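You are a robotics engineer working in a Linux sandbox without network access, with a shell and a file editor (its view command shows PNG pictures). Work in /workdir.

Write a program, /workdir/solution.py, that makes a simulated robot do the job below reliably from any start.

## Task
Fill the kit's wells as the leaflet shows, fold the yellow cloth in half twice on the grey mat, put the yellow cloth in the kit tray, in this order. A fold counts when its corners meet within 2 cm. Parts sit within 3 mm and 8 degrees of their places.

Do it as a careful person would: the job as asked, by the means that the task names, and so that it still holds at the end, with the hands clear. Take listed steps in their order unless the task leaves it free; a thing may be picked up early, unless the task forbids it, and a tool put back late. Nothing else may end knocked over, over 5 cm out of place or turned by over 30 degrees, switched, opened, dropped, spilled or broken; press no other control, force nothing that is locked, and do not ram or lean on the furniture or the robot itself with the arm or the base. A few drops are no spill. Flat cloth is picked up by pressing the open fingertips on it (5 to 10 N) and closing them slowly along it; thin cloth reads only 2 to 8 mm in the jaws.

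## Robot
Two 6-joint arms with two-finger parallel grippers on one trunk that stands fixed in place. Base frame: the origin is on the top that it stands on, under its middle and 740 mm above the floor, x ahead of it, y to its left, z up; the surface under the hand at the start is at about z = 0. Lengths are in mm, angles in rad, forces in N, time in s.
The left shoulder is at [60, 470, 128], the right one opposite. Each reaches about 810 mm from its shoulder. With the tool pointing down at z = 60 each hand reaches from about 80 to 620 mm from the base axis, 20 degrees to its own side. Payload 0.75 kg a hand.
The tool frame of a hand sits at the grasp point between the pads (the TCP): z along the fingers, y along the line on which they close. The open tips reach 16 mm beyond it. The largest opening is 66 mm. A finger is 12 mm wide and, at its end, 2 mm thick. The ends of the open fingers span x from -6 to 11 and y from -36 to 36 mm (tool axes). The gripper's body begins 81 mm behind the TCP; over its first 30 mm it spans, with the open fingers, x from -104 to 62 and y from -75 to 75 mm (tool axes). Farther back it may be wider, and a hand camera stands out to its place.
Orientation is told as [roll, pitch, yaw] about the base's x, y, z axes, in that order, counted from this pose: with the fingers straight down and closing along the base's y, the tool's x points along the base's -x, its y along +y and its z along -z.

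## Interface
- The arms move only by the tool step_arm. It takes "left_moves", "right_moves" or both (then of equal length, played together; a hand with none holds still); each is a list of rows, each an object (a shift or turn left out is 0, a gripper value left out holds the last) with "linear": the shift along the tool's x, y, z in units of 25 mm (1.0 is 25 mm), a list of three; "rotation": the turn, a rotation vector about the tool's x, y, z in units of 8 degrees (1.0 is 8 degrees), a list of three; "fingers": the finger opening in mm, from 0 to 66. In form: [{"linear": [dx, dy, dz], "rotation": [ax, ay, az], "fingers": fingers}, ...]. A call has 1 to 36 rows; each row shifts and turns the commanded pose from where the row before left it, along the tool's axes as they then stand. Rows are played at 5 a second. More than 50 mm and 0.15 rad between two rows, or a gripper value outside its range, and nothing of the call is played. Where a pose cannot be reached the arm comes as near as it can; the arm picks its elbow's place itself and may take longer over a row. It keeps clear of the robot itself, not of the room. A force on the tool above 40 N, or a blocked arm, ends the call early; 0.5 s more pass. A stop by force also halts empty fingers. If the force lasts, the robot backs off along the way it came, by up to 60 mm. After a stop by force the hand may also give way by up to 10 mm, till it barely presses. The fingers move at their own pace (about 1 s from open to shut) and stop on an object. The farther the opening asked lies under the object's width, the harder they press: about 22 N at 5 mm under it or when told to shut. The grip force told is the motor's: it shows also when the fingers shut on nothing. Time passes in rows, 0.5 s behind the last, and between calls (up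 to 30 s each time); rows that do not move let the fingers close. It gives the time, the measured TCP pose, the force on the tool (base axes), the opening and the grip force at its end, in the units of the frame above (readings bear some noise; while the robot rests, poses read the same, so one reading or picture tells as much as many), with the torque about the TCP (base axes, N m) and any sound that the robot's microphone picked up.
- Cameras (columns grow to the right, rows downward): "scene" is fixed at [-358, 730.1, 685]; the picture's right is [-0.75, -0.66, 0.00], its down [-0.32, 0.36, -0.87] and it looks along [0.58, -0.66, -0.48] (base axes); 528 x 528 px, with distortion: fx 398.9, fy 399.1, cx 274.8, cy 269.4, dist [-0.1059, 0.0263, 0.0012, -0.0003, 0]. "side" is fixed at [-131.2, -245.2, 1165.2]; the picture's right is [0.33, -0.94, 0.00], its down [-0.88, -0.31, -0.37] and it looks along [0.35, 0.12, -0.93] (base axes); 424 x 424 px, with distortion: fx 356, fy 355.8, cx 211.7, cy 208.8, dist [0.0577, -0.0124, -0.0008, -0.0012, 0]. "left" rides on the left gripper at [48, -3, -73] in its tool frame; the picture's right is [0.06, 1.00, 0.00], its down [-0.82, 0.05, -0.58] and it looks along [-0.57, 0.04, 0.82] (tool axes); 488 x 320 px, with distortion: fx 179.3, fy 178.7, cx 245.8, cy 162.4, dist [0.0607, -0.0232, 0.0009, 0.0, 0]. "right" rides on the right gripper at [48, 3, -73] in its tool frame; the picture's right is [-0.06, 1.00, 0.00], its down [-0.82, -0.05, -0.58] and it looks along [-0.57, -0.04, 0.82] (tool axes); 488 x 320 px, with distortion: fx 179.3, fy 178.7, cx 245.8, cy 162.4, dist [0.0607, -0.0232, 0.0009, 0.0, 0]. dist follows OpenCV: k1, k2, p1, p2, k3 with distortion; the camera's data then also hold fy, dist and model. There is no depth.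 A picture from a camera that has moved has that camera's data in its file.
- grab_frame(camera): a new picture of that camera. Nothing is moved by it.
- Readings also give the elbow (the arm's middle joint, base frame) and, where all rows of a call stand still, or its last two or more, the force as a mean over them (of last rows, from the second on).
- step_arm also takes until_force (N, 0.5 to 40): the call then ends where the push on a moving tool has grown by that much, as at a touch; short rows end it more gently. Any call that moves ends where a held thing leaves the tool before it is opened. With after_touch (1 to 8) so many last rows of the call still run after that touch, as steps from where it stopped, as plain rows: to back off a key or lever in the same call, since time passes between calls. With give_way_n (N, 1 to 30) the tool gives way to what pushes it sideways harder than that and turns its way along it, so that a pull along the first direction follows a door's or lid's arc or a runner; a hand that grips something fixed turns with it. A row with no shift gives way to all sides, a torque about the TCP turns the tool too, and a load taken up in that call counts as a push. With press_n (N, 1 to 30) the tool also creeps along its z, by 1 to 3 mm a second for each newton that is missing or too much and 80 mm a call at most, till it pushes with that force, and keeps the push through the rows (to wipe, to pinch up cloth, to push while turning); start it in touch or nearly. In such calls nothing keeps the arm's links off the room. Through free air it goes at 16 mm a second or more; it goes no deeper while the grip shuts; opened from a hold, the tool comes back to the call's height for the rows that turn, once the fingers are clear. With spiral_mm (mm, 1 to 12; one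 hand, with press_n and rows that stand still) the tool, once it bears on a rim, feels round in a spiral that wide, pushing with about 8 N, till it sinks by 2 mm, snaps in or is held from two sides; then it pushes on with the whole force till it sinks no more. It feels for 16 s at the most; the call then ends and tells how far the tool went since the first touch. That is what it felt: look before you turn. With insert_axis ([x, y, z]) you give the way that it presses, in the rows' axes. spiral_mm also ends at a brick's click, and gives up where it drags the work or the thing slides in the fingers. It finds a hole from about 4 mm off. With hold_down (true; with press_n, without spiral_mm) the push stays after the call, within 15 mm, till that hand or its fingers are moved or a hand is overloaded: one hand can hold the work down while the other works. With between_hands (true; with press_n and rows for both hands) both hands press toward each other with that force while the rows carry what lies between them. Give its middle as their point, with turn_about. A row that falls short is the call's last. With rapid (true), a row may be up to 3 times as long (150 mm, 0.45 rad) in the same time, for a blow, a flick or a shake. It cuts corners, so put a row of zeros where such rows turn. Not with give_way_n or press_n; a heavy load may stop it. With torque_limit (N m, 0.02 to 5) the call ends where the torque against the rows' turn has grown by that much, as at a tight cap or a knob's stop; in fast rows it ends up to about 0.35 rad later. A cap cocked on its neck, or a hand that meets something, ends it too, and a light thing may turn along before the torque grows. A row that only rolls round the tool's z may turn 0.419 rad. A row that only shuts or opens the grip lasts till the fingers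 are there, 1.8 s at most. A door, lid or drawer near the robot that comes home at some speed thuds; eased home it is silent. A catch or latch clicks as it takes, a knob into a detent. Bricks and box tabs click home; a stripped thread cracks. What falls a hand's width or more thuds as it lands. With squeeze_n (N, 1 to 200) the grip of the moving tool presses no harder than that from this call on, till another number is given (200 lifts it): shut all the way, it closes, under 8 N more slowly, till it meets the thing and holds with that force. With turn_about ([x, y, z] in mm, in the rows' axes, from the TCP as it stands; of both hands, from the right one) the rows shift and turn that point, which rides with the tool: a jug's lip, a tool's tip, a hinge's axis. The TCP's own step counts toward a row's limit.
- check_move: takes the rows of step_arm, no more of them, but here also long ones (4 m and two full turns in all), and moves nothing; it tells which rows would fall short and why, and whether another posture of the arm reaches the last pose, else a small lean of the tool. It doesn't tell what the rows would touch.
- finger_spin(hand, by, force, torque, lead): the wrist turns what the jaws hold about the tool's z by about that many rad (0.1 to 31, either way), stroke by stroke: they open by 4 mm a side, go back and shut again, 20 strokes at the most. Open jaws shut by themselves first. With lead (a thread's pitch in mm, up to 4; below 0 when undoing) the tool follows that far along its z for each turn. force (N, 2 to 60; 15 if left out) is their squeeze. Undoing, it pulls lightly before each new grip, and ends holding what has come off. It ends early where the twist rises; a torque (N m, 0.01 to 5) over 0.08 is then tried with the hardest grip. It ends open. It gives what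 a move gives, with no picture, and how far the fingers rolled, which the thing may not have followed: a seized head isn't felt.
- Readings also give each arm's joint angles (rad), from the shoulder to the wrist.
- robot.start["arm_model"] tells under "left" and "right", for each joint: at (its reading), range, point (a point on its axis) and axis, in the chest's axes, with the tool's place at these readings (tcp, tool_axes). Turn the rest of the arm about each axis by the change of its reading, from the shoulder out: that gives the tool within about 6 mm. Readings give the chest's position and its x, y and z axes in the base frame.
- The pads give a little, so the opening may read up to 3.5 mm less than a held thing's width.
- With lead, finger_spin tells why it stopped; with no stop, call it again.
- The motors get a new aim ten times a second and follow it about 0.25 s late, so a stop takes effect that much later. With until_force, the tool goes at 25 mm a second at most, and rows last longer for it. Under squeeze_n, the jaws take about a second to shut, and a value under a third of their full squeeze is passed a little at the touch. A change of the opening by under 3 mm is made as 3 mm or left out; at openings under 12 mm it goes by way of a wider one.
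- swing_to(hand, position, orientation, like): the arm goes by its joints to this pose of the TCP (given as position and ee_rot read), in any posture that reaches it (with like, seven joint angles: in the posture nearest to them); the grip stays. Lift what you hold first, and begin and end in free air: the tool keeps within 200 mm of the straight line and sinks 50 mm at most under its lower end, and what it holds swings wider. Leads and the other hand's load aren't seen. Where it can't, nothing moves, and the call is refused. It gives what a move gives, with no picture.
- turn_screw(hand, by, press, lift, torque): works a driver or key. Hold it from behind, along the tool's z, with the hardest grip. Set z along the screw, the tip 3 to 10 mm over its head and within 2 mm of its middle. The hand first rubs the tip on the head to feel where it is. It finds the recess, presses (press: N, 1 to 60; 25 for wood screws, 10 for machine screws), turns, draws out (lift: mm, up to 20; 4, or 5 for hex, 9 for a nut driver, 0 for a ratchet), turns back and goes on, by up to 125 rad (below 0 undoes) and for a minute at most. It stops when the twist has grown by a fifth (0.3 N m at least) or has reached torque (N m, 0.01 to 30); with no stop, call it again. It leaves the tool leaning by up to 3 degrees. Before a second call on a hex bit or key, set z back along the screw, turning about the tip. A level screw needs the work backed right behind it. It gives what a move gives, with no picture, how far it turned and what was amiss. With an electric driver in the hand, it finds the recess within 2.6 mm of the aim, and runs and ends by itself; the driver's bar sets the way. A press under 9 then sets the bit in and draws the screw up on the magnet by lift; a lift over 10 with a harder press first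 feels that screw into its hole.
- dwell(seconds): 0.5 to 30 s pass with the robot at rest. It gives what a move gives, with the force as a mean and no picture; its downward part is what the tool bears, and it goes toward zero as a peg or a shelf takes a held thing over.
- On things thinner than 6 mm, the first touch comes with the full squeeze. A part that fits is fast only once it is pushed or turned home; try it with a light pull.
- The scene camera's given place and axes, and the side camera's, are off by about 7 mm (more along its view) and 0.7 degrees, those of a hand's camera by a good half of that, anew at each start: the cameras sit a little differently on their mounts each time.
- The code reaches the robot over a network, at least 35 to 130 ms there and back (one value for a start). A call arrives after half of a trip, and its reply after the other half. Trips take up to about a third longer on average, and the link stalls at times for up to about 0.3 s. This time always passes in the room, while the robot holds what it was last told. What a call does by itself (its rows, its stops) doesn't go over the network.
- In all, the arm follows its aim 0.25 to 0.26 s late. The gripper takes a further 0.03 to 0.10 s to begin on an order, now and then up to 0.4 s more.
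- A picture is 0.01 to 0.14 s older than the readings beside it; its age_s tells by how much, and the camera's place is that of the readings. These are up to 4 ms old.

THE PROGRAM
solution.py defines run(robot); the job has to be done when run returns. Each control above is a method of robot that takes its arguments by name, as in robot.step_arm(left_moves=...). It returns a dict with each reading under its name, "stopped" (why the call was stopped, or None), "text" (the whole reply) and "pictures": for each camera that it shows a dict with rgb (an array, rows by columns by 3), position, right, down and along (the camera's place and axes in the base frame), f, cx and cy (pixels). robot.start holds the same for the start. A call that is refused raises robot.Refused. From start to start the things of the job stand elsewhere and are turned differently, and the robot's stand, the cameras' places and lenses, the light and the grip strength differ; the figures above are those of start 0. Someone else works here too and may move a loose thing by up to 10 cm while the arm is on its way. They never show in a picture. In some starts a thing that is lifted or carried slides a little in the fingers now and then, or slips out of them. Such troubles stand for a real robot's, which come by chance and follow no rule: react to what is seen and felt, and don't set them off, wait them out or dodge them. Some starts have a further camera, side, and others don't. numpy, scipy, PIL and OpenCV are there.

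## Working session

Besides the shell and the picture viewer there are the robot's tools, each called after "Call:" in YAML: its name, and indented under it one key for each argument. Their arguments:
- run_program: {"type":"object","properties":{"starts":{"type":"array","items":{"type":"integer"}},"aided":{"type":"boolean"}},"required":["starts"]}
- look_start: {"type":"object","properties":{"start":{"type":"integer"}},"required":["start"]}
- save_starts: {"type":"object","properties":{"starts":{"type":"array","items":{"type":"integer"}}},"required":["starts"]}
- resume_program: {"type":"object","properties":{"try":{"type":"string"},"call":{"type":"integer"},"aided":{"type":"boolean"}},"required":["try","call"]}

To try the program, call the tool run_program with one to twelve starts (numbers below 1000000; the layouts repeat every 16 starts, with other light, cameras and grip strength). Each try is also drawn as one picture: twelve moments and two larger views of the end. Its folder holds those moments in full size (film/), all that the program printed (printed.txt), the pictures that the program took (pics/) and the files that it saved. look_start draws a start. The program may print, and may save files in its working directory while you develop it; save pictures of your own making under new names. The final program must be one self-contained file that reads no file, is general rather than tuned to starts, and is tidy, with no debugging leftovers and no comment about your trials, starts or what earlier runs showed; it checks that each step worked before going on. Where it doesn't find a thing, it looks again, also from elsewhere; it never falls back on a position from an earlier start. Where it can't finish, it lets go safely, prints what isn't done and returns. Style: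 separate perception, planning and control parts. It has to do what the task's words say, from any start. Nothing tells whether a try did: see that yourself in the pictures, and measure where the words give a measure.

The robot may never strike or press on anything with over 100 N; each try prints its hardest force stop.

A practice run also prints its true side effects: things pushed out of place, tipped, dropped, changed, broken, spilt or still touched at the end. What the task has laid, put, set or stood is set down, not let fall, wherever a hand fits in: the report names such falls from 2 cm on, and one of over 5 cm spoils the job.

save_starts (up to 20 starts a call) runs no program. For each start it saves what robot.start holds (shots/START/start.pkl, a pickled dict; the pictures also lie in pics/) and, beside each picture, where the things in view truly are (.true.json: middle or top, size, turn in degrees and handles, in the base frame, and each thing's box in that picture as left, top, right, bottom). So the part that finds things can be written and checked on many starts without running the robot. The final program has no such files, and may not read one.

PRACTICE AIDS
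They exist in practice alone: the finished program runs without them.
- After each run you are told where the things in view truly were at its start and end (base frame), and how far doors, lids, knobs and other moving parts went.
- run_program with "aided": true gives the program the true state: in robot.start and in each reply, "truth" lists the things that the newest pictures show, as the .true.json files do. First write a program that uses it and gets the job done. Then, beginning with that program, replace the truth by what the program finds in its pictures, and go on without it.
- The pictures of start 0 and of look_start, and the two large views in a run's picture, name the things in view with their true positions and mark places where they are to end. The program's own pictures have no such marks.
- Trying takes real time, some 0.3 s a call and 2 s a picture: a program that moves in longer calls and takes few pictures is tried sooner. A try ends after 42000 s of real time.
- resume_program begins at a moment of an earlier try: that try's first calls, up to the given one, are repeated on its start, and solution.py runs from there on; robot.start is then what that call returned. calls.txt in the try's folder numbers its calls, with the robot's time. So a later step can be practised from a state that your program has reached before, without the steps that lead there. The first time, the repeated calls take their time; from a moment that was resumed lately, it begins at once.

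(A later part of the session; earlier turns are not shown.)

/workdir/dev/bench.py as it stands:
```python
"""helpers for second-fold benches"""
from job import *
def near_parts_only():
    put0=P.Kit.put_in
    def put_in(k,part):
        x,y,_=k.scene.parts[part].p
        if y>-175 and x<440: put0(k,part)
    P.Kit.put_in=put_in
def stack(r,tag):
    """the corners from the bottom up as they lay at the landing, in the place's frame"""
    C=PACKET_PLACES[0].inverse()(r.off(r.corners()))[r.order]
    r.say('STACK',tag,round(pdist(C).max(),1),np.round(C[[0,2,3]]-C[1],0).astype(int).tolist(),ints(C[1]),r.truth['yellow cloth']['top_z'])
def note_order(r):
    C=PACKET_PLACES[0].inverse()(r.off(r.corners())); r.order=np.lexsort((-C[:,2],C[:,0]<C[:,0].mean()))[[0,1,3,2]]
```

```bash
cd /workdir; cp old/final_061.py solution.py; for d in runs/064_*; do echo "== $d"; grep -aE "SHUT|FIRM|GRIP second|STACK|RESULT (first|second) fold|second fold pinch|HINDERED|STOP|real" $d/log.txt | sed 's/ C \[\[.*\]\] / /; s/{.squeeze_n.: \([0-9]*\)}/\1/' | cut -c1-170; done
```

```text
== runs/064_start171
[146 195s] SHUT first fold 26 2.8 [('r', 2.1, 25.4), ('l', 2.4, 31.6)]
[161 218s] RESULT first fold pairs [6, 8, 296, 296, 299, 299] 12.0 | seen 49 [148, 149, 295, 297] 1.0 2.6 ok
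[174 242s] SHUT second fold 26 3.9 [('r', 3.3, 31.4)]
[178 250s] SHUT second fold 26 3.2 [('l', 4.2, 25.8)]
[180 250s] second fold pinch [[-115, -87, 3], [115, -84, 10], [118, -85, 5], [-115, -84, 1]] [[2, -56, 17], [0, 59, 20]] [4.2, 3.0] 40.0
[181 254s] GRIP second fold hang [('l', 4.2, 25.1), ('r', 3.0, 31.0)]
[184 260s] GRIP second fold land [('l', 4.2, 24.6), ('r', 3.0, 30.8)]
[185 260s] STACK landed 16.8 [[7, 1, -1], [3, -8, 2], [7, -15, 4]] [-120, -79, 2] 33.0
[197 276s] RESULT second fold pairs [7, 7, 10, 10, 16, 16] 20.0 | seen 26 [145, 153, 154, 160] 4.1 9.6 not
[197 276s] STACK left 15.9 [[7, 1, -1], [1, -7, 2], [8, -13, 5]] [-117, -80, 2] 20.0
[197 276s] real 759
== runs/064_start180
[134 191s] SHUT spread away 26 8.6 [('l', 2.7, 8.9), ('r', 2.9, 6.3)]
[135 192s]   FIRM 18 1.3 [('l', 2.5, 15.5), ('r', 2.5, 16.0)]
[179 268s] SHUT first fold 26 8.2 [('r', 3.8, 4.4), ('l', 2.3, 26.2)]
[180 269s]   FIRM 18 1.3 [('r', 2.3, 15.7), ('l', 2.3, 26.0)]
[196 294s] RESULT first fold pairs [7, 9, 295, 296, 297, 297] 13.0 | seen 49 [147, 149, 294, 297] 1.1 4.5 ok
[211 322s] SHUT second fold 26 4.0 [('r', 3.6, 25.9)]
[215 335s] SHUT second fold 26 7.9 [('l', 5.0, 6.5)]
[216 337s]   FIRM 18 1.3 [('l', 4.7, 16.4)]
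[218 337s] second fold pinch [[-115, -86, 4], [113, -84, 14], [115, -85, 4], [-116, -84, 3]] [[2, -55, 19], [0, 59, 23]] [4.7, 3.2] 41.0
[219 341s] GRIP second fold hang [('l', 4.3, 15.8), ('r', 3.2, 25.8)]
[222 348s] GRIP second fold land [('l', 5.8, 17.3), ('r', 3.1, 26.2)]
[223 348s] STACK landed 14.8 [[5, 2, -1], [1, -7, 5], [6, -11, 6]] [-122, -76, 2] 32.0
[235 364s] RESULT second fold pairs [6, 9, 9, 12, 16, 16] 23.0 | seen 25 [146, 154, 155, 156] 4.4 9.4 not
[235 364s] STACK left 16.3 [[6, 1, -1], [1, -7, 6], [8, -13, 6]] [-115, -77, 2] 23.0
[235 364s] real 1228
== runs/064_start194
[101 151s] SHUT spread near 26 8.4 [('l', 3.4, 3.7), ('r', 5.3, 3.8)]
[102 152s]   FIRM 18 0.9 [('l', 2.5, 21.0), ('r', 2.5, 16.7)]
[178 273s] SHUT first fold 26 7.5 [('r', 3.4, 3.5), ('l', 5.0, 5.1)]
[179 274s]   FIRM 18 1.3 [('r', 2.5, 20.4), ('l', 2.5, 18.2)]
[195 300s] RESULT first fold pairs [3, 5, 296, 297, 298, 299] 12.0 | seen 49 [145, 150, 295, 300] 1.7 4.0 ok
[209 329s] SHUT second fold 26 7.5 [('r', 6.2, 7.5)]
[210 330s]   FIRM 18 0.8 [('r', 3.6, 21.1)]
[213 338s] SHUT second fold 26 4.1 [('l', 3.9, 20.8)]
[215 338s] second fold pinch [[-118, -88, 3], [111, -87, 7], [113, -90, 6], [-120, -88, 1]] [[-1, -57, 17], [2, 56, 17]] [3.9, 3.4] 37.0
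[216 342s] GRIP second fold hang [('l', 3.9, 21.0), ('r', 3.4, 20.7)]
[219 349s] GRIP second fold land [('l', 4.2, 21.1), ('r', 3.1, 21.3)]
[220 349s] STACK landed 14.3 [[9, 1, 0], [-2, -8, 3], [6, -8, 6]] [-119, -84, 1] 30.0
[232 365s] RESULT second fold pairs [8, 8, 10, 13, 13, 14] 16.0 | seen 25 [144, 153, 153, 155] 3.9 6.0 not
[232 365s] STACK left 14.4 [[10, 0, 0], [-2, -8, 3], [5, -10, 6]] [-115, -86, 1] 16.0
[232 365s] real 1212
== runs/064_start196
[138 193s] SHUT spread away 200 5.2 [('r', 2.2, 31.3), ('l', 2.2, 31.3)]
[232 342s] SHUT first fold 200 11.2 [('r', 2.0, 0.8), ('l', 3.0, 5.0)]
[233 344s]   FIRM 26 1.3 [('r', 0.0, 24.5), ('l', 2.2, 30.9)]
[235 348s] HINDERED a hand has missed the cloth
[252 378s] HINDERED a hand met something
[277 416s] real 1203
== runs/064_start203
[130 181s] SHUT spread away 200 10.0 [('r', 5.0, 4.5), ('l', 3.4, 3.2)]
[131 182s]   FIRM 26 0.7 [('r', 5.0, 5.1), ('l', 3.4, 3.3)]
[132 183s]   FIRM 60 0.8 [('r', 5.0, 5.2), ('l', 3.4, 2.6)]
[175 258s] SHUT first fold 200 9.5 [('r', 2.9, 6.1), ('l', 2.6, 10.8)]
[176 258s]   FIRM 26 0.8 [('r', 2.9, 6.6), ('l', 2.6, 11.5)]
[177 259s]   FIRM 60 0.8 [('r', 2.9, 6.6), ('l', 2.6, 10.8)]
[192 282s] RESULT first fold pairs [3, 9, 295, 296, 298, 299] 14.0 | seen 48 [145, 149, 291, 300] 2.1 5.3 ok
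[203 305s] SHUT second fold 200 4.2 [('r', 3.8, 28.7)]
[206 312s] SHUT second fold 200 3.2 [('l', 4.1, 28.1)]
[208 312s] second fold pinch [[114, -85, 11], [113, -85, 1], [-114, -89, 3], [-108, -93, 3]] [[-1, -60, 14], [2, 58, 16]] [4.1, 2.9] 43.0
[209 316s] GRIP second fold hang [('l', 3.8, 27.9), ('r', 2.9, 28.9)]
[212 322s] GRIP second fold land [('l', 3.8, 28.1), ('r', 2.9, 27.5)]
[213 322s] STACK landed 13.7 [[9, 2, -4], [5, -6, 4], [-3, -3, 2]] [-108, -90, 5] 39.0
[225 337s] RESULT second fold pairs [3, 5, 6, 10, 14, 14] 18.0 | seen 25 [145, 150, 152, 152] 1.5 3.7 ok
[225 337s] STACK left 14.2 [[9, 2, -5], [0, -5, 3], [-3, -3, 2]] [-105, -91, 6] 18.0
[225 337s] real 1100
== runs/064_start251
[154 208s] SHUT first fold 26 8.6 [('r', 3.3, 4.7), ('l', 4.8, 6.2)]
[155 209s]   FIRM 18 1.3 [('r', 2.2, 16.7), ('l', 2.6, 17.3)]
[171 233s] RESULT first fold pairs [5, 6, 297, 297, 299, 299] 12.0 | seen 49 [148, 148, 295, 296] 0.4 3.0 ok
[183 257s] SHUT second fold 26 4.4 [('r', 3.3, 28.3)]
[186 264s] SHUT second fold 26 3.2 [('l', 5.2, 28.0)]
[188 264s] second fold pinch [[-121, -87, 3], [108, -93, 9], [109, -93, 5], [-122, -84, 1]] [[-3, -58, 17], [2, 58, 14]] [5.2, 3.3] 34.0
[189 268s] GRIP second fold hang [('l', 4.8, 28.0), ('r', 3.3, 27.8)]
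[192 275s] GRIP second fold land [('l', 4.4, 28.0), ('r', 3.3, 27.9)]
[193 275s] STACK landed 9.9 [[7, -2, 0], [1, -4, 3], [3, -8, 5]] [-120, -77, 1] 29.0
[205 290s] RESULT second fold pairs [4, 5, 7, 7, 9, 9] 14.0 | seen 25 [147, 150, 152, 154] 3.0 3.2 ok
[205 290s] STACK left 9.1 [[7, -2, 0], [1, -4, 3], [2, -7, 5]] [-108, -82, 1] 14.0
[205 290s] real 897
== runs/064_start253
[130 184s] SHUT spread near 200 9.3 [('l', 2.6, 8.9), ('r', 2.3, 30.6)]
[131 186s]   FIRM 26 1.3 [('l', 2.2, 30.8), ('r', 2.3, 31.8)]
[176 262s] SHUT first fold 200 10.5 [('r', 2.5, 13.4), ('l', 2.7, 10.6)]
[177 263s]   FIRM 26 1.3 [('r', 2.5, 13.2), ('l', 2.3, 31.1)]
[192 287s] RESULT first fold pairs [3, 6, 294, 294, 298, 298] 13.0 | seen 49 [146, 149, 295, 300] 1.3 3.6 ok
[205 311s] SHUT second fold 200 3.6 [('r', 2.3, 31.1)]
[209 324s] SHUT second fold 200 8.0 [('l', 4.9, 3.4)]
[210 325s]   FIRM 26 1.2 [('l', 3.9, 31.0)]
[212 325s] second fold pinch [[112, -84, 4], [113, -87, 1], [-120, -82, 3], [-115, -85, 3]] [[-1, -59, 15], [3, 57, 17]] [3.9, 2.3] 41.0
[213 329s] GRIP second fold hang [('l', 3.9, 31.1), ('r', 2.1, 30.7)]
[216 336s] GRIP second fold land [('l', 3.9, 31.4), ('r', 2.0, 31.1)]
[217 336s] STACK landed 17.1 [[13, -4, -3], [5, -5, 3], [-3, -4, 2]] [-116, -80, 4] 37.0
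[229 350s] RESULT second fold pairs [5, 5, 5, 12, 13, 16] 26.0 | seen 25 [147, 150, 152, 154] 2.3 7.7 not
[229 350s] STACK left 16.3 [[12, -3, -3], [2, -4, 3], [-3, -4, 1]] [-104, -90, 4] 26.0
[229 350s] real 1203
== runs/064_start254
[113 161s] SHUT first fold 26 3.4 [('r', 2.2, 29.8), ('l', 2.2, 33.4)]
[128 185s] RESULT first fold pairs [6, 7, 293, 295, 296, 298] 12.0 | seen 49 [147, 148, 294, 300] 1.8 3.6 ok
[143 210s] SHUT second fold 26 4.1 [('r', 3.5, 22.9)]
[146 218s] SHUT second fold 26 3.2 [('l', 4.4, 25.4)]
[148 218s] second fold pinch [[-107, -95, 3], [110, -87, 12], [114, -89, 5], [-116, -89, 2]] [[-1, -60, 15], [0, 59, 21]] [4.4, 3.3] 38.0
[149 222s] GRIP second fold hang [('l', 4.2, 24.9), ('r', 3.3, 21.9)]
[152 228s] GRIP second fold land [('l', 4.2, 24.7), ('r', 3.3, 21.7)]
[153 228s] STACK landed 18.0 [[3, 4, -1], [0, -4, 4], [11, -11, 4]] [-115, -89, 2] 32.0
[165 243s] RESULT second fold pairs [5, 5, 8, 9, 11, 13] 18.0 | seen 25 [146, 152, 153, 157] 3.2 6.7 not
[165 243s] STACK left 12.7 [[3, 4, -1], [0, -4, 4], [7, -7, 4]] [-102, -97, 2] 18.0
[165 243s] real 677
== runs/064_start255
[148 209s] STOP stopped in row 5 (left hand): the held thing left the tool; the commanded pose is now the measured one
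[149 211s] SHUT spread near 26 5.4 [('r', 2.1, 32.8), ('l', 2.3, 32.6)]
[192 282s] SHUT first fold 26 4.4 [('r', 2.3, 32.2), ('l', 2.3, 33.2)]
[208 307s] RESULT first fold pairs [5, 20, 283, 287, 294, 298] 20.0 | seen 48 [146, 148, 293, 299] 1.7 6.0 ok
[220 329s] SHUT second fold 26 3.0 [('r', 3.2, 32.7)]
[224 338s] SHUT second fold 26 3.5 [('l', 3.9, 24.0)]
[226 338s] second fold pinch [[-112, -86, 3], [105, -78, 20], [116, -89, 6], [-116, -88, 1]] [[2, -55, 17], [0, 56, 19]] [3.9, 3.0] 40.0
[227 342s] GRIP second fold hang [('l', 3.9, 24.2), ('r', 3.0, 33.4)]
[230 349s] GRIP second fold land [('l', 4.6, 27.1), ('r', 3.0, 33.1)]
[231 349s] STACK landed 30.7 [[25, 15, 0], [5, -8, 3], [16, -11, 6]] [-127, -76, 1] 31.0
[243 364s] RESULT second fold pairs [10, 11, 19, 28, 29, 31] 22.0 | seen 25 [144, 153, 154, 159] 4.8 11.3 not
[243 364s] STACK left 30.7 [[24, 15, 0], [4, -8, 3], [14, -11, 7]] [-117, -82, 1] 22.0
[243 364s] real 1150
== runs/064_start256
[133 191s] SHUT spread away 200 9.0 [('r', 2.9, 7.0), ('l', 4.3, 4.9)]
[134 192s]   FIRM 26 1.2 [('r', 2.3, 32.7), ('l', 2.3, 32.8)]
[177 269s] SHUT first fold 200 9.8 [('r', 3.2, 4.0), ('l', 2.9, 8.1)]
[178 270s]   FIRM 26 1.2 [('r', 2.3, 33.0), ('l', 2.3, 32.9)]
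[193 294s] RESULT first fold pairs [8, 12, 289, 295, 296, 301] 11.0 | seen 48 [146, 148, 290, 302] 2.5 5.0 ok
[204 318s] SHUT second fold 200 5.1 [('r', 4.6, 20.0)]
[207 327s] SHUT second fold 200 4.9 [('l', 3.8, 32.8)]
[209 327s] second fold pinch [[114, -91, 11], [110, -91, 1], [-120, -87, 3], [-115, -90, 3]] [[-1, -57, 15], [2, 56, 14]] [3.8, 2.9] 38.0
[210 331s] GRIP second fold hang [('l', 3.8, 33.1), ('r', 2.9, 33.2)]
[213 338s] GRIP second fold land [('l', 3.8, 33.1), ('r', 2.9, 32.9)]
[214 338s] STACK landed 19.3 [[17, -10, 0], [9, -12, 6], [1, -11, 4]] [-120, -78, 1] 34.0
[226 354s] RESULT second fold pairs [8, 10, 12, 16, 17, 19] 24.0 | seen 25 [147, 151, 153, 154] 1.6 5.8 not
[226 354s] STACK left 19.3 [[17, -10, 0], [8, -14, 5], [1, -11, 4]] [-108, -84, 1] 24.0
[226 354s] real 1182
== runs/064_start259
[100 147s] SHUT spread away 200 7.8 [('r', 3.5, 1.9), ('l', 3.5, 3.7)]
[101 148s]   FIRM 26 0.8 [('r', 3.5, 2.3), ('l', 3.5, 3.5)]
[102 149s]   FIRM 60 0.8 [('r', 3.5, 2.5), ('l', 3.5, 3.6)]
[145 223s] SHUT first fold 200 7.4 [('r', 4.0, 4.9), ('l', 7.2, 8.0)]
[146 224s]   FIRM 26 0.8 [('r', 4.0, 4.8), ('l', 7.2, 7.4)]
[147 225s]   FIRM 60 0.8 [('r', 4.0, 4.5), ('l', 7.2, 7.5)]
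[162 249s] RESULT first fold pairs [6, 8, 294, 295, 295, 296] 13.0 | seen 49 [149, 149, 292, 298] 1.6 6.4 ok
[177 274s] SHUT second fold 200 3.0 [('r', 0.0, 16.3)]
[178 276s] HINDERED a hand has missed the cloth
[202 316s] SHUT spread near 200 3.7 [('l', 0.0, 16.1), ('r', 0.0, 14.8)]
[205 320s] SHUT spread near 200 2.6 [('l', 0.0, 14.5), ('r', 0.0, 16.5)]
[208 330s] SHUT spread near 200 7.6 [('l', 2.0, 20.9), ('r', 1.2, 1.2)]
[209 331s]   FIRM 26 0.8 [('l', 2.0, 21.5), ('r', 1.2, 0.8)]
[210 332s]   FIRM 60 0.8 [('l', 2.0, 21.1), ('r', 1.2, 0.4)]
[216 340s] SHUT spread near 200 3.4 [('r', 0.0, 16.5)]
[219 351s] SHUT spread near 200 8.2 [('r', 1.2, 1.5)]
[220 352s]   FIRM 26 0.8 [('r', 1.2, 1.2)]
[221 352s]   FIRM 60 0.8 [('r', 1.2, 1.2)]
[225 360s] SHUT spread near 200 3.9 [('r', 0.0, 16.8)]
[228 369s] SHUT spread near 200 7.5 [('r', 2.8, 3.5)]
[229 370s]   FIRM 26 0.8 [('r', 2.8, 3.3)]
[230 371s]   FIRM 60 0.8 [('r', 2.8, 3.7)]
[248 404s] real 1453
== runs/064_start260
[167 238s] SHUT first fold 200 9.2 [('r', 2.7, 4.4), ('l', 5.4, 5.7)]
[168 238s]   FIRM 26 0.7 [('r', 2.7, 3.7), ('l', 5.4, 5.5)]
[169 239s]   FIRM 60 0.8 [('r', 2.7, 4.2), ('l', 5.4, 4.9)]
[185 265s] RESULT first fold pairs [6, 7, 294, 296, 298, 300] 12.0 | seen 49 [147, 148, 295, 300] 1.6 3.8 ok
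[196 293s] SHUT second fold 200 9.3 [('r', 6.8, 9.2)]
[197 294s]   FIRM 26 0.8 [('r', 6.8, 9.4)]
[198 295s]   FIRM 60 0.9 [('r', 6.8, 9.3)]
[202 303s] SHUT second fold 200 3.2 [('l', 4.8, 15.2)]
[204 303s] second fold pinch [[-110, -92, 3], [114, -85, 10], [113, -87, 6], [-112, -89, 2]] [[1, -55, 17], [0, 58, 17]] [4.8, 5.1] 37.0
[205 307s] GRIP second fold hang [('l', 4.1, 23.0), ('r', 5.1, 4.8)]
[208 313s] GRIP second fold land [('l', 4.1, 22.7), ('r', 4.8, 5.0)]
[209 313s] STACK landed 25.8 [[3, 9, -1], [1, -3, 3], [9, -16, 3]] [-118, -77, 2] 31.0
[221 329s] RESULT second fold pairs [4, 9, 13, 14, 18, 25] 31.0 | seen 25 [148, 150, 153, 160] 4.1 8.4 not
[221 329s] STACK left 24.9 [[3, 9, -1], [1, -3, 3], [8, -15, 3]] [-110, -85, 2] 31.0
[221 329s] real 1001
```

```bash
cd /workdir; ls; cmp solution.py old/final_061.py && echo same; diff -r src old/061_src; wc -l solution.py
```

```text
dev
exps
final.py
old
pics
runs
shots
solution.py
src
start0
same
diff -r src/65_grips.py old/061_src/65_grips.py
105c105
<         self.driver.settle({"left": left.poses[1]}, tolerance=3, tries=2, upright=1)
---
>         self.driver.settle({"left": left.poses[1]}, tolerance=1.5, tries=2, upright=1)
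diff -r src/84_cloth.py old/061_src/84_cloth.py
17c17
<         self.moves_left, self.was_flat = self.MOST_MOVES, False
---
>         self.moves_left = self.MOST_MOVES
31c31
<         if not (self.spoilt or (self.was_flat and self.outline.has_form(PACKET))):
---
>         if not (self.spoilt or self.is_neat):
65,66d64
<         if move.kind == "first fold":
<             self.was_flat = self.outline.has_form(SHEET)
2613 solution.py
```

```bash
cd /workdir; cat src/84_cloth.py; grep -n "PACKET\|SHEET\|STRIP" src/*.py | head -40; ls runs | tail -50; cat dev/replay.py | head -80
```

```text
# ======================================================================================
# The job: the cloth
# ======================================================================================

class Cloth:
    """Opens and folds the cloth and lays it in the tray, judging from its outline after each move what has to come next."""

    FORM_AFTER = {"pull": SHEET, "spread away": SHEET, "spread near": SHEET, "first fold": STRIP, "peel": STRIP, "second fold": PACKET}
    MOST_MOVES, MOVES_TO_REDO = 60, 9

    def __init__(self, driver, scene, outline):
        self.driver, self.scene, self.outline = driver, scene, outline
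        self.grips, self.planner = Grips(driver, scene), ClothPlanner(driver.arms, scene)
        self.form, self.spoilt, self.tried, self.made, self.left_at = SHEET, False, [], [], []
        self.moves_left, self.was_flat = self.MOST_MOVES, False
        self.look(outline.centre)

    @property
    def is_neat(self):
        """Whether the cloth looks as it should in its form; less is asked once half of the moves are used up."""
        return self.outline.has_form(self.form, np.clip((self.MOST_MOVES / 2 - self.moves_left) / 4, 0, 4))

    def fold_twice(self):
        self.work_till(lambda: self.form == PACKET and not self.spoilt)

    def stow(self):
        """Lays the packet in the tray, and tells whether its folds have held."""
        self.work_till(lambda: self.spoilt or self.outline.lies_in_bay(self.scene.tray))
        if not (self.spoilt or (self.was_flat and self.outline.has_form(PACKET))):
            raise Unfinished("the cloth lies in the tray, but its corners may not meet")
        return not self.spoilt

    def work_till(self, is_done):
        failures, shifted = 0, False
        while self.moves_left:
            self.moves_left -= 1
            options = self.planner.next_moves(self.outline, self.form, self.spoilt, self.tried, self.made, self.left_at)
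            moves = list(itertools.islice(options, failures + 1))
            if not moves:
                if self.spoilt or self.form == SHEET:
                    raise Unfinished("the hands can't get at the cloth")
                self.spoilt = True
                continue
            move, spot = moves[-1], self.outline.centre
            LOG("MOVE", move.kind, round(merit_of(move.sweeps)), {n: (s.poses[0](TIP), np.round(s.poses[0].R[:, 2] * 100), np.round(s.poses[-1].R[:, 2] * 100)) for n, s in move.sweeps.items()})
            try:
                self.grips.approach(move.sweeps)
                shifted = not shifted and any(self.outline.has_moved(self.driver.look(name)) for name in move.sweeps)
                if not shifted:
                    self.make(move)
                    failures, spot = 0, move.middle
            except Hindered as reason:
                LOG("HINDERED", reason)
                failures += 1
            self.look(spot)
            self.spoilt = self.form != SHEET and self.moves_left >= self.MOVES_TO_REDO and (self.spoilt or not self.is_neat)
            if is_done():
                return
        raise Unfinished("the cloth doesn't come to lie as it should")

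    def make(self, move):
        self.tried.append(move.kind)
        if move.kind == "first fold":
            self.was_flat = self.outline.has_form(SHEET)
        try:
            self.grips.drag(move) if move.is_drag else self.grips.lay(move)
        except Hindered:
            self.grips.give_up(move.sweeps)
            raise
        self.form = self.FORM_AFTER.get(move.kind, self.form)
        self.made = [move.kind] if self.spoilt else self.made + [move.kind]
        self.left_at = [move.sweeps[name].poses[-1](TIP) for name in sorted(move.sweeps)]

    def look(self, spot):
        """Finds the cloth's outline round a spot; looks on where it goes out of sight, and elsewhere if it isn't there."""
        views, elsewhere, unsure = [], list(SEARCH_SPOTS), 0
        while unsure < 3:
            name = "right" if spot[1] < -100 else "left"
            self.grips.park(OTHER[name])
            for pose in cloth_lookouts(self.driver.arms[name], spot, {SHEET: 150, STRIP: 90}.get(self.form, 70)):
                with contextlib.suppress(Hindered):
                    self.driver.swing(self.scene, name, pose, FULL_GAP)
                views.append(self.driver.look(name))
            self.outline = Outline(views, self.scene, spot, 400, 2)
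            if self.outline.area < 0.05 * CLOTH_SIDE ** 2:
                if not elsewhere:
                    raise Unfinished("the cloth can't be found")
                spot, views = elsewhere.pop(), []
            elif self.outline.sure.mean() > 0.97:
                break
            else:
                spot, unsure = self.outline.points[~self.outline.sure].mean(0), unsure + 1
        LOOKED(self, len(views))


# ======================================================================================
# The job as a whole
# ======================================================================================

STEPS = ["fill the wells", "fold the cloth twice", "put the folded cloth in the tray"]


def run(robot):
    driver, done = Driver(robot), 0
    try:
        scene, outline = survey(driver)
        kit = Kit(driver, scene)
        kit.fill()
        done = 1
        cloth = Cloth(driver, scene, outline)
        while done < len(STEPS):
            cloth.fold_twice()
            done = 2
            kit.check_tray()
            done = 3 if cloth.stow() else 1
        print("Done: the wells are filled, and the cloth is folded twice and lies in the tray.")
    except Exception as reason:
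        LOG(__import__("traceback").format_exc())
        print(f"Not done: {', '.join(STEPS[done:])}.  Reason: {reason}.")
        with contextlib.suppress(robot.Refused):
            driver.retire()
src/45_find_cloth.py:9:SHEET, STRIP, PACKET = range(3)
src/45_find_cloth.py:10:FORMS = {SHEET: (286, 312, 4, 10.5), STRIP: ([138, 138, 280, 280], [156, 156, 312, 312], 5, 14), PACKET: (134, 164, 4.5, 5)}
src/55_cloth_plans.py:12:RELEASE_GAP, DRAW_OFF, PACKET_DRAW = 13.0, 24.0, 14.0
src/55_cloth_plans.py:144:STRIP_PLACES = [placed(x, y, -37 * DEG) * Pose(50 * X) for x, y in ((210, 112), (212, 124), (198, 112), (200, 126), (225, 124))]
src/55_cloth_plans.py:145:STRIP_WAY = [(-178, 155, 0, 0), (-158, 129, 0, 0), (-113, 117, 0, 0), (-22, 26, 0, 0), (0, 7, 0, 0)]
src/55_cloth_plans.py:146:PACKET_PLACES = [placed(x, y, yaw * DEG) for x, y, yaw in ((182, 58, -128), (190, 55, -135), (172, 72, -135), (195, 70, -128), (172, 58, -150))]
src/55_cloth_plans.py:147:PACKET_WAY = [(-190, 155, -20, 45), (-170, 129, -20, 55), (-133, 116, 0, 55), (-48, 25, 0, 30), (-30, 11, 0, 10), (0, 9, 0, 0)]
src/55_cloth_plans.py:271:        elif form != SHEET:
src/55_cloth_plans.py:272:            yield from self.second_folds(outline, tried.count("second fold")) if form == STRIP else self.stows(outline)
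src/55_cloth_plans.py:273:            yield from self.shifts(outline, (STRIP_PLACES if form == STRIP else PACKET_PLACES)[0](BEHIND_FOLD))
src/55_cloth_plans.py:274:        elif outline.has_form(SHEET, np.clip(1.5 * (len(made) - 12), 0, 12)):
src/55_cloth_plans.py:276:        if spoilt or form == SHEET:
src/55_cloth_plans.py:398:        for place in STRIP_PLACES:
src/55_cloth_plans.py:399:            stops = folding_stops(line, {"right": 20 - half, "left": half - 20}, place, STRIP_WAY)
src/55_cloth_plans.py:406:        for place in PACKET_PLACES:
src/55_cloth_plans.py:407:            stops = folding_stops(line * Pose(ARCH_DRAW * Y), {"right": half - ARCH_INSETS["right"], "left": ARCH_INSETS["left"] - half}, place, PACKET_WAY)
src/65_grips.py:72:        self.let_go(move.sweeps, PACKET_DRAW if move.kind == "second fold" else DRAW_OFF)
src/84_cloth.py:10:    FORM_AFTER = {"pull": SHEET, "spread away": SHEET, "spread near": SHEET, "first fold": STRIP, "peel": STRIP, "second fold": PACKET}
src/84_cloth.py:16:        self.form, self.spoilt, self.tried, self.made, self.left_at = SHEET, False, [], [], []
src/84_cloth.py:26:        self.work_till(lambda: self.form == PACKET and not self.spoilt)
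src/84_cloth.py:31:        if not (self.spoilt or (self.was_flat and self.outline.has_form(PACKET))):
src/84_cloth.py:42:                if self.spoilt or self.form == SHEET:
src/84_cloth.py:58:            self.spoilt = self.form != SHEET and self.moves_left >= self.MOVES_TO_REDO and (self.spoilt or not self.is_neat)
src/84_cloth.py:66:            self.was_flat = self.outline.has_form(SHEET)
src/84_cloth.py:82:            for pose in cloth_lookouts(self.driver.arms[name], spot, {SHEET: 150, STRIP: 90}.get(self.form, 70)):
059_start238
059_start239
060_start228
060_start230
060_start232
060_start234
060_start235
060_start236
060_start237
060_start240
060_start241
060_start242
060_start243
060_start249
061_start250
061_start251
061_start252
061_start253
061_start254
061_start255
061_start256
061_start257
061_start258
061_start259
061_start260
061_start261
063_start171
063_start180
063_start194
063_start196
063_start203
063_start251
063_start253
063_start254
063_start255
063_start256
063_start259
063_start260
064_start171
064_start180
064_start194
064_start196
064_start203
064_start251
064_start253
064_start254
064_start255
064_start256
064_start259
064_start260
"""rebuilds what an unaided try saw from its pics: unaided(run) -> arms, scene, views (with .call, .time, .pic), looks"""
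import sys,json,os; sys.path.insert(0,'/workdir/dev')
from orth import *
def unaided(run):
    d=f'/workdir/runs/{run}'; n=int(run.split('start')[1]); start=pickle.load(open(f'/workdir/shots/{n}/start.pkl','rb'))
    calls=[l.split() for l in open(d+'/calls.txt')]; grabs=[(int(c[0]),float(c[1])) for c in calls if c[3]=='grab_frame']
    files=sorted((f for f in glob.glob(d+'/pics/*.png') if not f.split('/')[-1].startswith('000')),key=lambda f:int(f.split('/')[-1].split('_')[0]))
    assert len(files)==len(grabs),(len(files),len(grabs))
    class Lazy(View):
        def __init__(s,f):
            j=json.load(open(f[:-3]+'json')); j['rgb']=cv2.imread(f)[...,::-1]; View.__init__(s,j); s.rgb8=j['rgb']; del s.rgb
        def __getattr__(s,k):
            if k=='rgb': return s.rgb8.astype(np.float32)
            raise AttributeError(k)
    class R: pass
    R.start=start; dr=Driver(R()); views=[]
    for f,(c,t) in zip(files,grabs):
        v=Lazy(f); v.pic=f.split('/')[-1].split('_')[0]; v.hand=f[:-4].split('_')[-1]; v.gap=65.9; v.call=v.index=c; v.time=t
        if v.hand in dr.arms: views.append(v)
    if os.path.exists(d+'/cal.pkl'): arms,sc=pickle.load(open(d+'/cal.pkl','rb'))
    else:
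        arms=dr.arms
        for v in views[:16]: a=arms[v.hand]; v.joints=a.read_joints(v.read_pose*a.mount.inverse())
        sc=calibrate(arms,views[:16]); pickle.dump((arms,sc),open(d+'/cal.pkl','wb'))
    for v in views:
        a=arms[v.hand]; v.joints=a.read_joints(v.read_pose*a.mount.inverse()); v.pose=a.true_pose(v.joints)*a.true_mount(); v.tool=a.true_pose(v.joints); v.hide_fingers(a.true_mount()); v._colours={}
    looks=[]; cur=[]
    for v in views[16:]:
        high=v.pose.p[2]>283 and abs(abs(wrap(bearing(v.tool.R[:,1])-np.pi/2))-np.pi/2)<.5
        if cur and (not high or v.hand!=cur[-1].hand or v.time-cur[-1].time>8):
            if len(cur)>=3: looks.append(cur)
            cur=[]
        if high: cur.append(v)
    if len(cur)>=3: looks.append(cur)
    return arms,sc,views,looks
def thumb(views,mid,half,cell):
    im=top(views,mid,half,cell).astype(float); y=(im[...,0]+im[...,1])/2-im[...,2]>50
    lo,hi=np.percentile(im[y][:,1],[1,99.5]) if y.any() else (0,255); g=np.clip((im[...,1]-lo)/(hi-lo),0,1)*215+40
    return np.where(y[...,None],g[...,None]*[1,1,.6],im*.5).astype(np.uint8).copy()
if __name__=='__main__':
    arms,sc,views,looks=unaided(sys.argv[1]); ims=[];labels=[]; out=[]
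    for k,L in enumerate(looks):
        spot=np.mean([v.pose.p for v in L],0); o=Outline(L,sc,at_height(spot,0),400,2); s,sk,st=o.shape()
        print(k,f'[{L[0].call} {L[0].time:.0f}s]',L[0].hand[0],len(L),np.round(o.centre[:2]).astype(int),round(o.area/900),np.round(s).astype(int),round(sk/DEG,1),round(st,1),[f for f in range(3) if o.has_form(f)])
        ims.append(thumb(L,at_height(o.centre,1),200,2.5)); labels.append(f'{k}'); out.append(o)
        for v in L: v._colours={}
    pickle.dump((ims,labels),open('/tmp/thumbs.pkl','wb')); sheet(ims,10,labels=labels)
```

```bash
cd /workdir; ls dev; cat src/45_find_cloth.py | sed -n 1,140p; cat runs/064_start171/printed.txt | tail -30
```

```text
__pycache__
ab.py
accept.py
aim2.py
an.py
ana.py
bench.py
build.py
calall.py
calls.py
calstat.py
catch.py
cl.py
clasp_an.py
drops.py
dry.py
dryjob.py
drykit.py
e2.py
ed.py
errfit.py
f2.py
f2arch.py
f2c.py
f2layers.py
f2met.py
f2reg.py
f2seq.py
f2tab.py
final.py
fingerfit.py
fr.py
gaps.py
getsurv.py
harness.py
job.py
kindidx.py
lib.py
logs.sh
mock.py
moved.py
offs.py
opts.py
orth.py
outl.py
packets.py
peek.py
peek2.py
peek3.py
pinches.py
plans.py
post.py
proffit.py
prog.py
pulls.py
relooks.py
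replay.py
ridge.py
scenes.pkl
scn.py
sheet.py
show.py
snaps.py
stiff.py
story.py
stowseq.py
trayba.py
trayfit.py
zoom.py


# ======================================================================================
# Perception: the cloth
# ======================================================================================

# The forms that the cloth takes in turn, and for each the least and the greatest lengths of its sides, its greatest skew in
# degrees and the greatest stray of its outline.
SHEET, STRIP, PACKET = range(3)
FORMS = {SHEET: (286, 312, 4, 10.5), STRIP: ([138, 138, 280, 280], [156, 156, 312, 312], 5, 14), PACKET: (134, 164, 4.5, 5)}


@dataclass(eq=False)
class Corner:
    """A corner of the cloth's outline: its tip, the way into it, how much it looks like one of the cloth's own, and its place on the outline."""
    tip: np.ndarray
    inward: np.ndarray
    merit: float
    place: int


class Outline:
    """The outline of the cloth within a square round a spot, each place as the views from most nearly above show it."""

    def __init__(self, views, scene, spot, half, cell, height=1.5):
        self.origin, count = at_height(spot, height) - [half, half, 0], int(2 * half / cell)
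        axis = (np.arange(count) + 0.5) * cell - 0.5
        points = self.origin + np.stack(np.meshgrid(axis, axis, [0]), -1)[:, :, 0]
        values, weights = [], []
        for view in views:
            pixels, sight = view.project(points).astype(np.float32), points - view.pose.p
            values.append(cv2.remap(view.yellowness, pixels, None, cv2.INTER_LINEAR))
            weights.append(view.lookup(view.hidden, pixels)[1] * (300 * sight[..., 2] / norm(sight) ** 2) ** 16)
        best = np.max(weights, 0)
        value = np.average(values, 0, np.array(weights) + 1e-30)
        value[(best == 0) | (abs(scene.leaflet.inverse()(points)) < LEAFLET_HALF + 9 * Z).all(-1)] = 0
        size = (int(count * cell),) * 2
        self.unseen = cv2.copyMakeBorder(cv2.resize(np.uint8(best == 0), size)[1:-1, 1:-1], 1, 1, 1, 1, cv2.BORDER_CONSTANT, value=1)
        sheen = (value > 0.18) & (abs(scene.mat.inverse()(points)) < MAT_HALF + [-8, -8, 99]).all(-1)
        value = np.maximum(value, 0.6 * cv2.erode(np.uint8(sheen), np.ones((3, 3)), iterations=int(4 / cell)))
        mask = np.uint8(cv2.resize(value.astype(np.float32), size, interpolation=cv2.INTER_CUBIC) > 0.45)
        contours = cv2.findContours(mask, cv2.RETR_EXTERNAL, cv2.CHAIN_APPROX_NONE)[0]
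        contour = max(contours, key=cv2.contourArea, default=np.zeros((1, 1, 2), np.int32))
        self.area = cv2.contourArea(contour)
        self.mask = cv2.drawContours(np.zeros_like(mask), [contour], 0, 1, -1)
        self.centre = self.origin * [1, 1, 0] + np.r_[np.argwhere(self.mask).mean(0)[::-1], 0]
        self.points = self.origin * [1, 1, 0] + self.evened(contour[::-1, 0])
        self.sure = self.at(cv2.dilate(self.unseen, np.ones((7, 7))), self.points) == 0

    @staticmethod
    def evened(contour):
        """Points 1 mm apart on a closed line of cells."""
        line = gaussian_filter1d(contour.astype(float), 1, axis=0, mode="wrap")
        line = np.r_[line, line[:1]]
        run = np.r_[0, np.cumsum(norm(np.diff(line, axis=0)))]
        steps = np.arange(0, max(run[-1], 1))
        return np.c_[np.interp(steps, run, line[:, 0]), np.interp(steps, run, line[:, 1]), 0 * steps]

    def at(self, image, points):
        cells = np.clip(np.rint(points - self.origin).astype(int), 0, len(image) - 1)
        return image[cells[..., 1], cells[..., 0]]

    def along(self, place, steps):
        return self.points[(place + np.asarray(steps)) % len(self.points)]

    def corners(self):
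        """The outline's outward corners, anticlockwise: the sharp ones, and those whose tip is tucked in."""
        places, found = np.arange(len(self.points)), []
        for step, corner_at in ((12, self.sharp_corner), (40, self.blunt_corner)):
            ahead, behind = (unit(self.along(places, sign * step) - self.points) for sign in (1, -1))
            opening = np.arctan2(np.cross(ahead, behind)[:, 2], (ahead * behind).sum(1)) % (2 * np.pi)
            sharpest = (opening == minimum_filter1d(opening, 7 + 2 * step, mode="wrap")) & (opening < 150 * DEG)
            found += map(corner_at, np.flatnonzero(sharpest & minimum_filter1d(self.sure, 31, mode="wrap")))
        kept = []
        for corner in sorted(found, key=lambda corner: -corner.merit):
            if all(norm(self.points[corner.place] - self.points[other.place]) > 28 for other in kept):
                kept.append(corner)
        return sorted(kept, key=lambda corner: corner.place)

    def outer_corners(self):
        """Four different corners that lie far out along the diagonals, anticlockwise from the near right one; the cloth's own go first."""
        ways = heading((np.arange(4) - 1.5) * np.pi / 2)
        corners = self.corners() + [self.sharp_corner(place) for place in (self.points @ ways.T).argmax(0)]
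        tips = np.array([corner.tip for corner in corners])
        merits = tips @ ways.T + [[50 * corner.merit] for corner in corners]
        fours = itertools.product(*np.argsort(-merits, 0)[:5].T)
        return [corners[index] for index in max(fours, key=lambda four: merits[four, range(4)].sum() - 1e3 * (pdist(tips[list(four)]) < 30).sum())]

    def arms_at(self, place, first, last):
        """The outline's two stretches on either side of a place: their middles and ways, the angle between them and how crooked they are."""
        arms = np.array([self.along(place, sign * np.arange(first, last)) for sign in (1, -1)])
        half = (last - first) // 2
        middles, ways = arms.mean(1), unit(arms[:, half:].mean(1) - arms[:, :half].mean(1))
        angle = np.arctan2(np.cross(*ways)[2], ways[0] @ ways[1]) % (2 * np.pi)
        return middles, ways, angle, abs(np.cross(arms - middles[:, None], ways[:, None])[..., 2]).mean()

    def sharp_corner(self, place):
        middles, ways, angle, crooked = self.arms_at(place, 4, 27)
        blunt = abs(np.cross(self.points[place] - middles, ways)[:, 2]).mean()
        merit = np.exp(-((angle - 88 * DEG) / (30 * DEG)) ** 2 - (crooked / 0.8) ** 2 - (blunt / 3.5) ** 2)
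        return Corner(self.points[place], unit(ways.sum(0)), merit, place)

    def blunt_corner(self, place):
        middles, ways, angle, crooked = self.arms_at(place, 30, 90)
        if abs(angle - 88 * DEG) > 45 * DEG:
            return self.sharp_corner(place)
        tip = middles[0] + ways[0] * np.cross(middles[1] - middles[0], ways[1])[2] / np.sin(angle)
        merit = 0.6 * np.exp(-((angle - 85 * DEG) / (30 * DEG)) ** 2 - (crooked / 2) ** 2 - (norm(self.points - tip).min() / 25) ** 2)
        return Corner(tip, unit(ways.sum(0)), merit, place) if merit > 0.1 else self.sharp_corner(place)

    def edge(self, first, second):
        """The outline from one corner on to another."""
        return np.r_[[first.tip], self.along(first.place, np.arange(30, (second.place - first.place) % len(self.points) - 29)), [second.tip]]

    def foothold(self, tip, inner, gap):
        """The place nearest to a corner at which both fingertips, open by gap along inner, stand on the cloth; None if there is none."""
        axes = np.array([inner, np.cross(Z, inner)])
        steps = grid(np.arange(10, 75, 1.5), np.arange(-54, 55, 1.5))
        feet = np.r_[[(-gap / 2 - 7, 0)], grid([-gap / 2, gap / 2], [-13, 13])] @ axes
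        steps = steps[self.at(self.mask, tip + steps[:, None] @ axes + feet).all(1)]
        return tip + steps[(abs(steps) @ [2.5, 1]).argmin()] @ axes if len(steps) else None

    def side_line(self, start, end):
        """The straight line, in homogeneous form, that fits the outline between two of its corners."""
        x, y, _ = placed(*start[:2], bearing(end - start)).inverse()(self.points).T
        near = self.points[(abs(y) < 25) & (x > 15) & (x < norm(end - start) - 15)]
        along_x, along_y, x, y = cv2.fitLine(np.float32(np.r_[near, [start, end]][:, :2]), cv2.DIST_HUBER, 0, 0.01, 0.001).ravel().astype(float)
        return np.cross([x, y, 1], [along_x, along_y, 0])

    def quad(self, way):
        """The points in which the lines of the four sides meet, anticlockwise, the first side running most nearly in this way."""
        turn = cv2.minAreaRect(self.points[:, :2].astype(np.float32))[2] * DEG
        tips = self.points[(self.points @ heading(turn + (np.arange(4) + 0.5) * np.pi / 2).T).argmax(0)]
        lines = np.array([self.side_line(*ends) for ends in zip(tips, np.roll(tips, -1, 0))])
        meets = np.cross(np.roll(lines, 1, 0), lines)
        tips = np.nan_to_num(meets / (meets[:, 2:] + 1e-9)) * [1, 1, 0]
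        return np.roll(tips, -(unit(np.roll(tips, -1, 0) - tips) @ way).argmax(), 0)

    def long_way(self, toward):
        """The way in which the quad's longer sides run, the one of the two that leads more toward another."""
```

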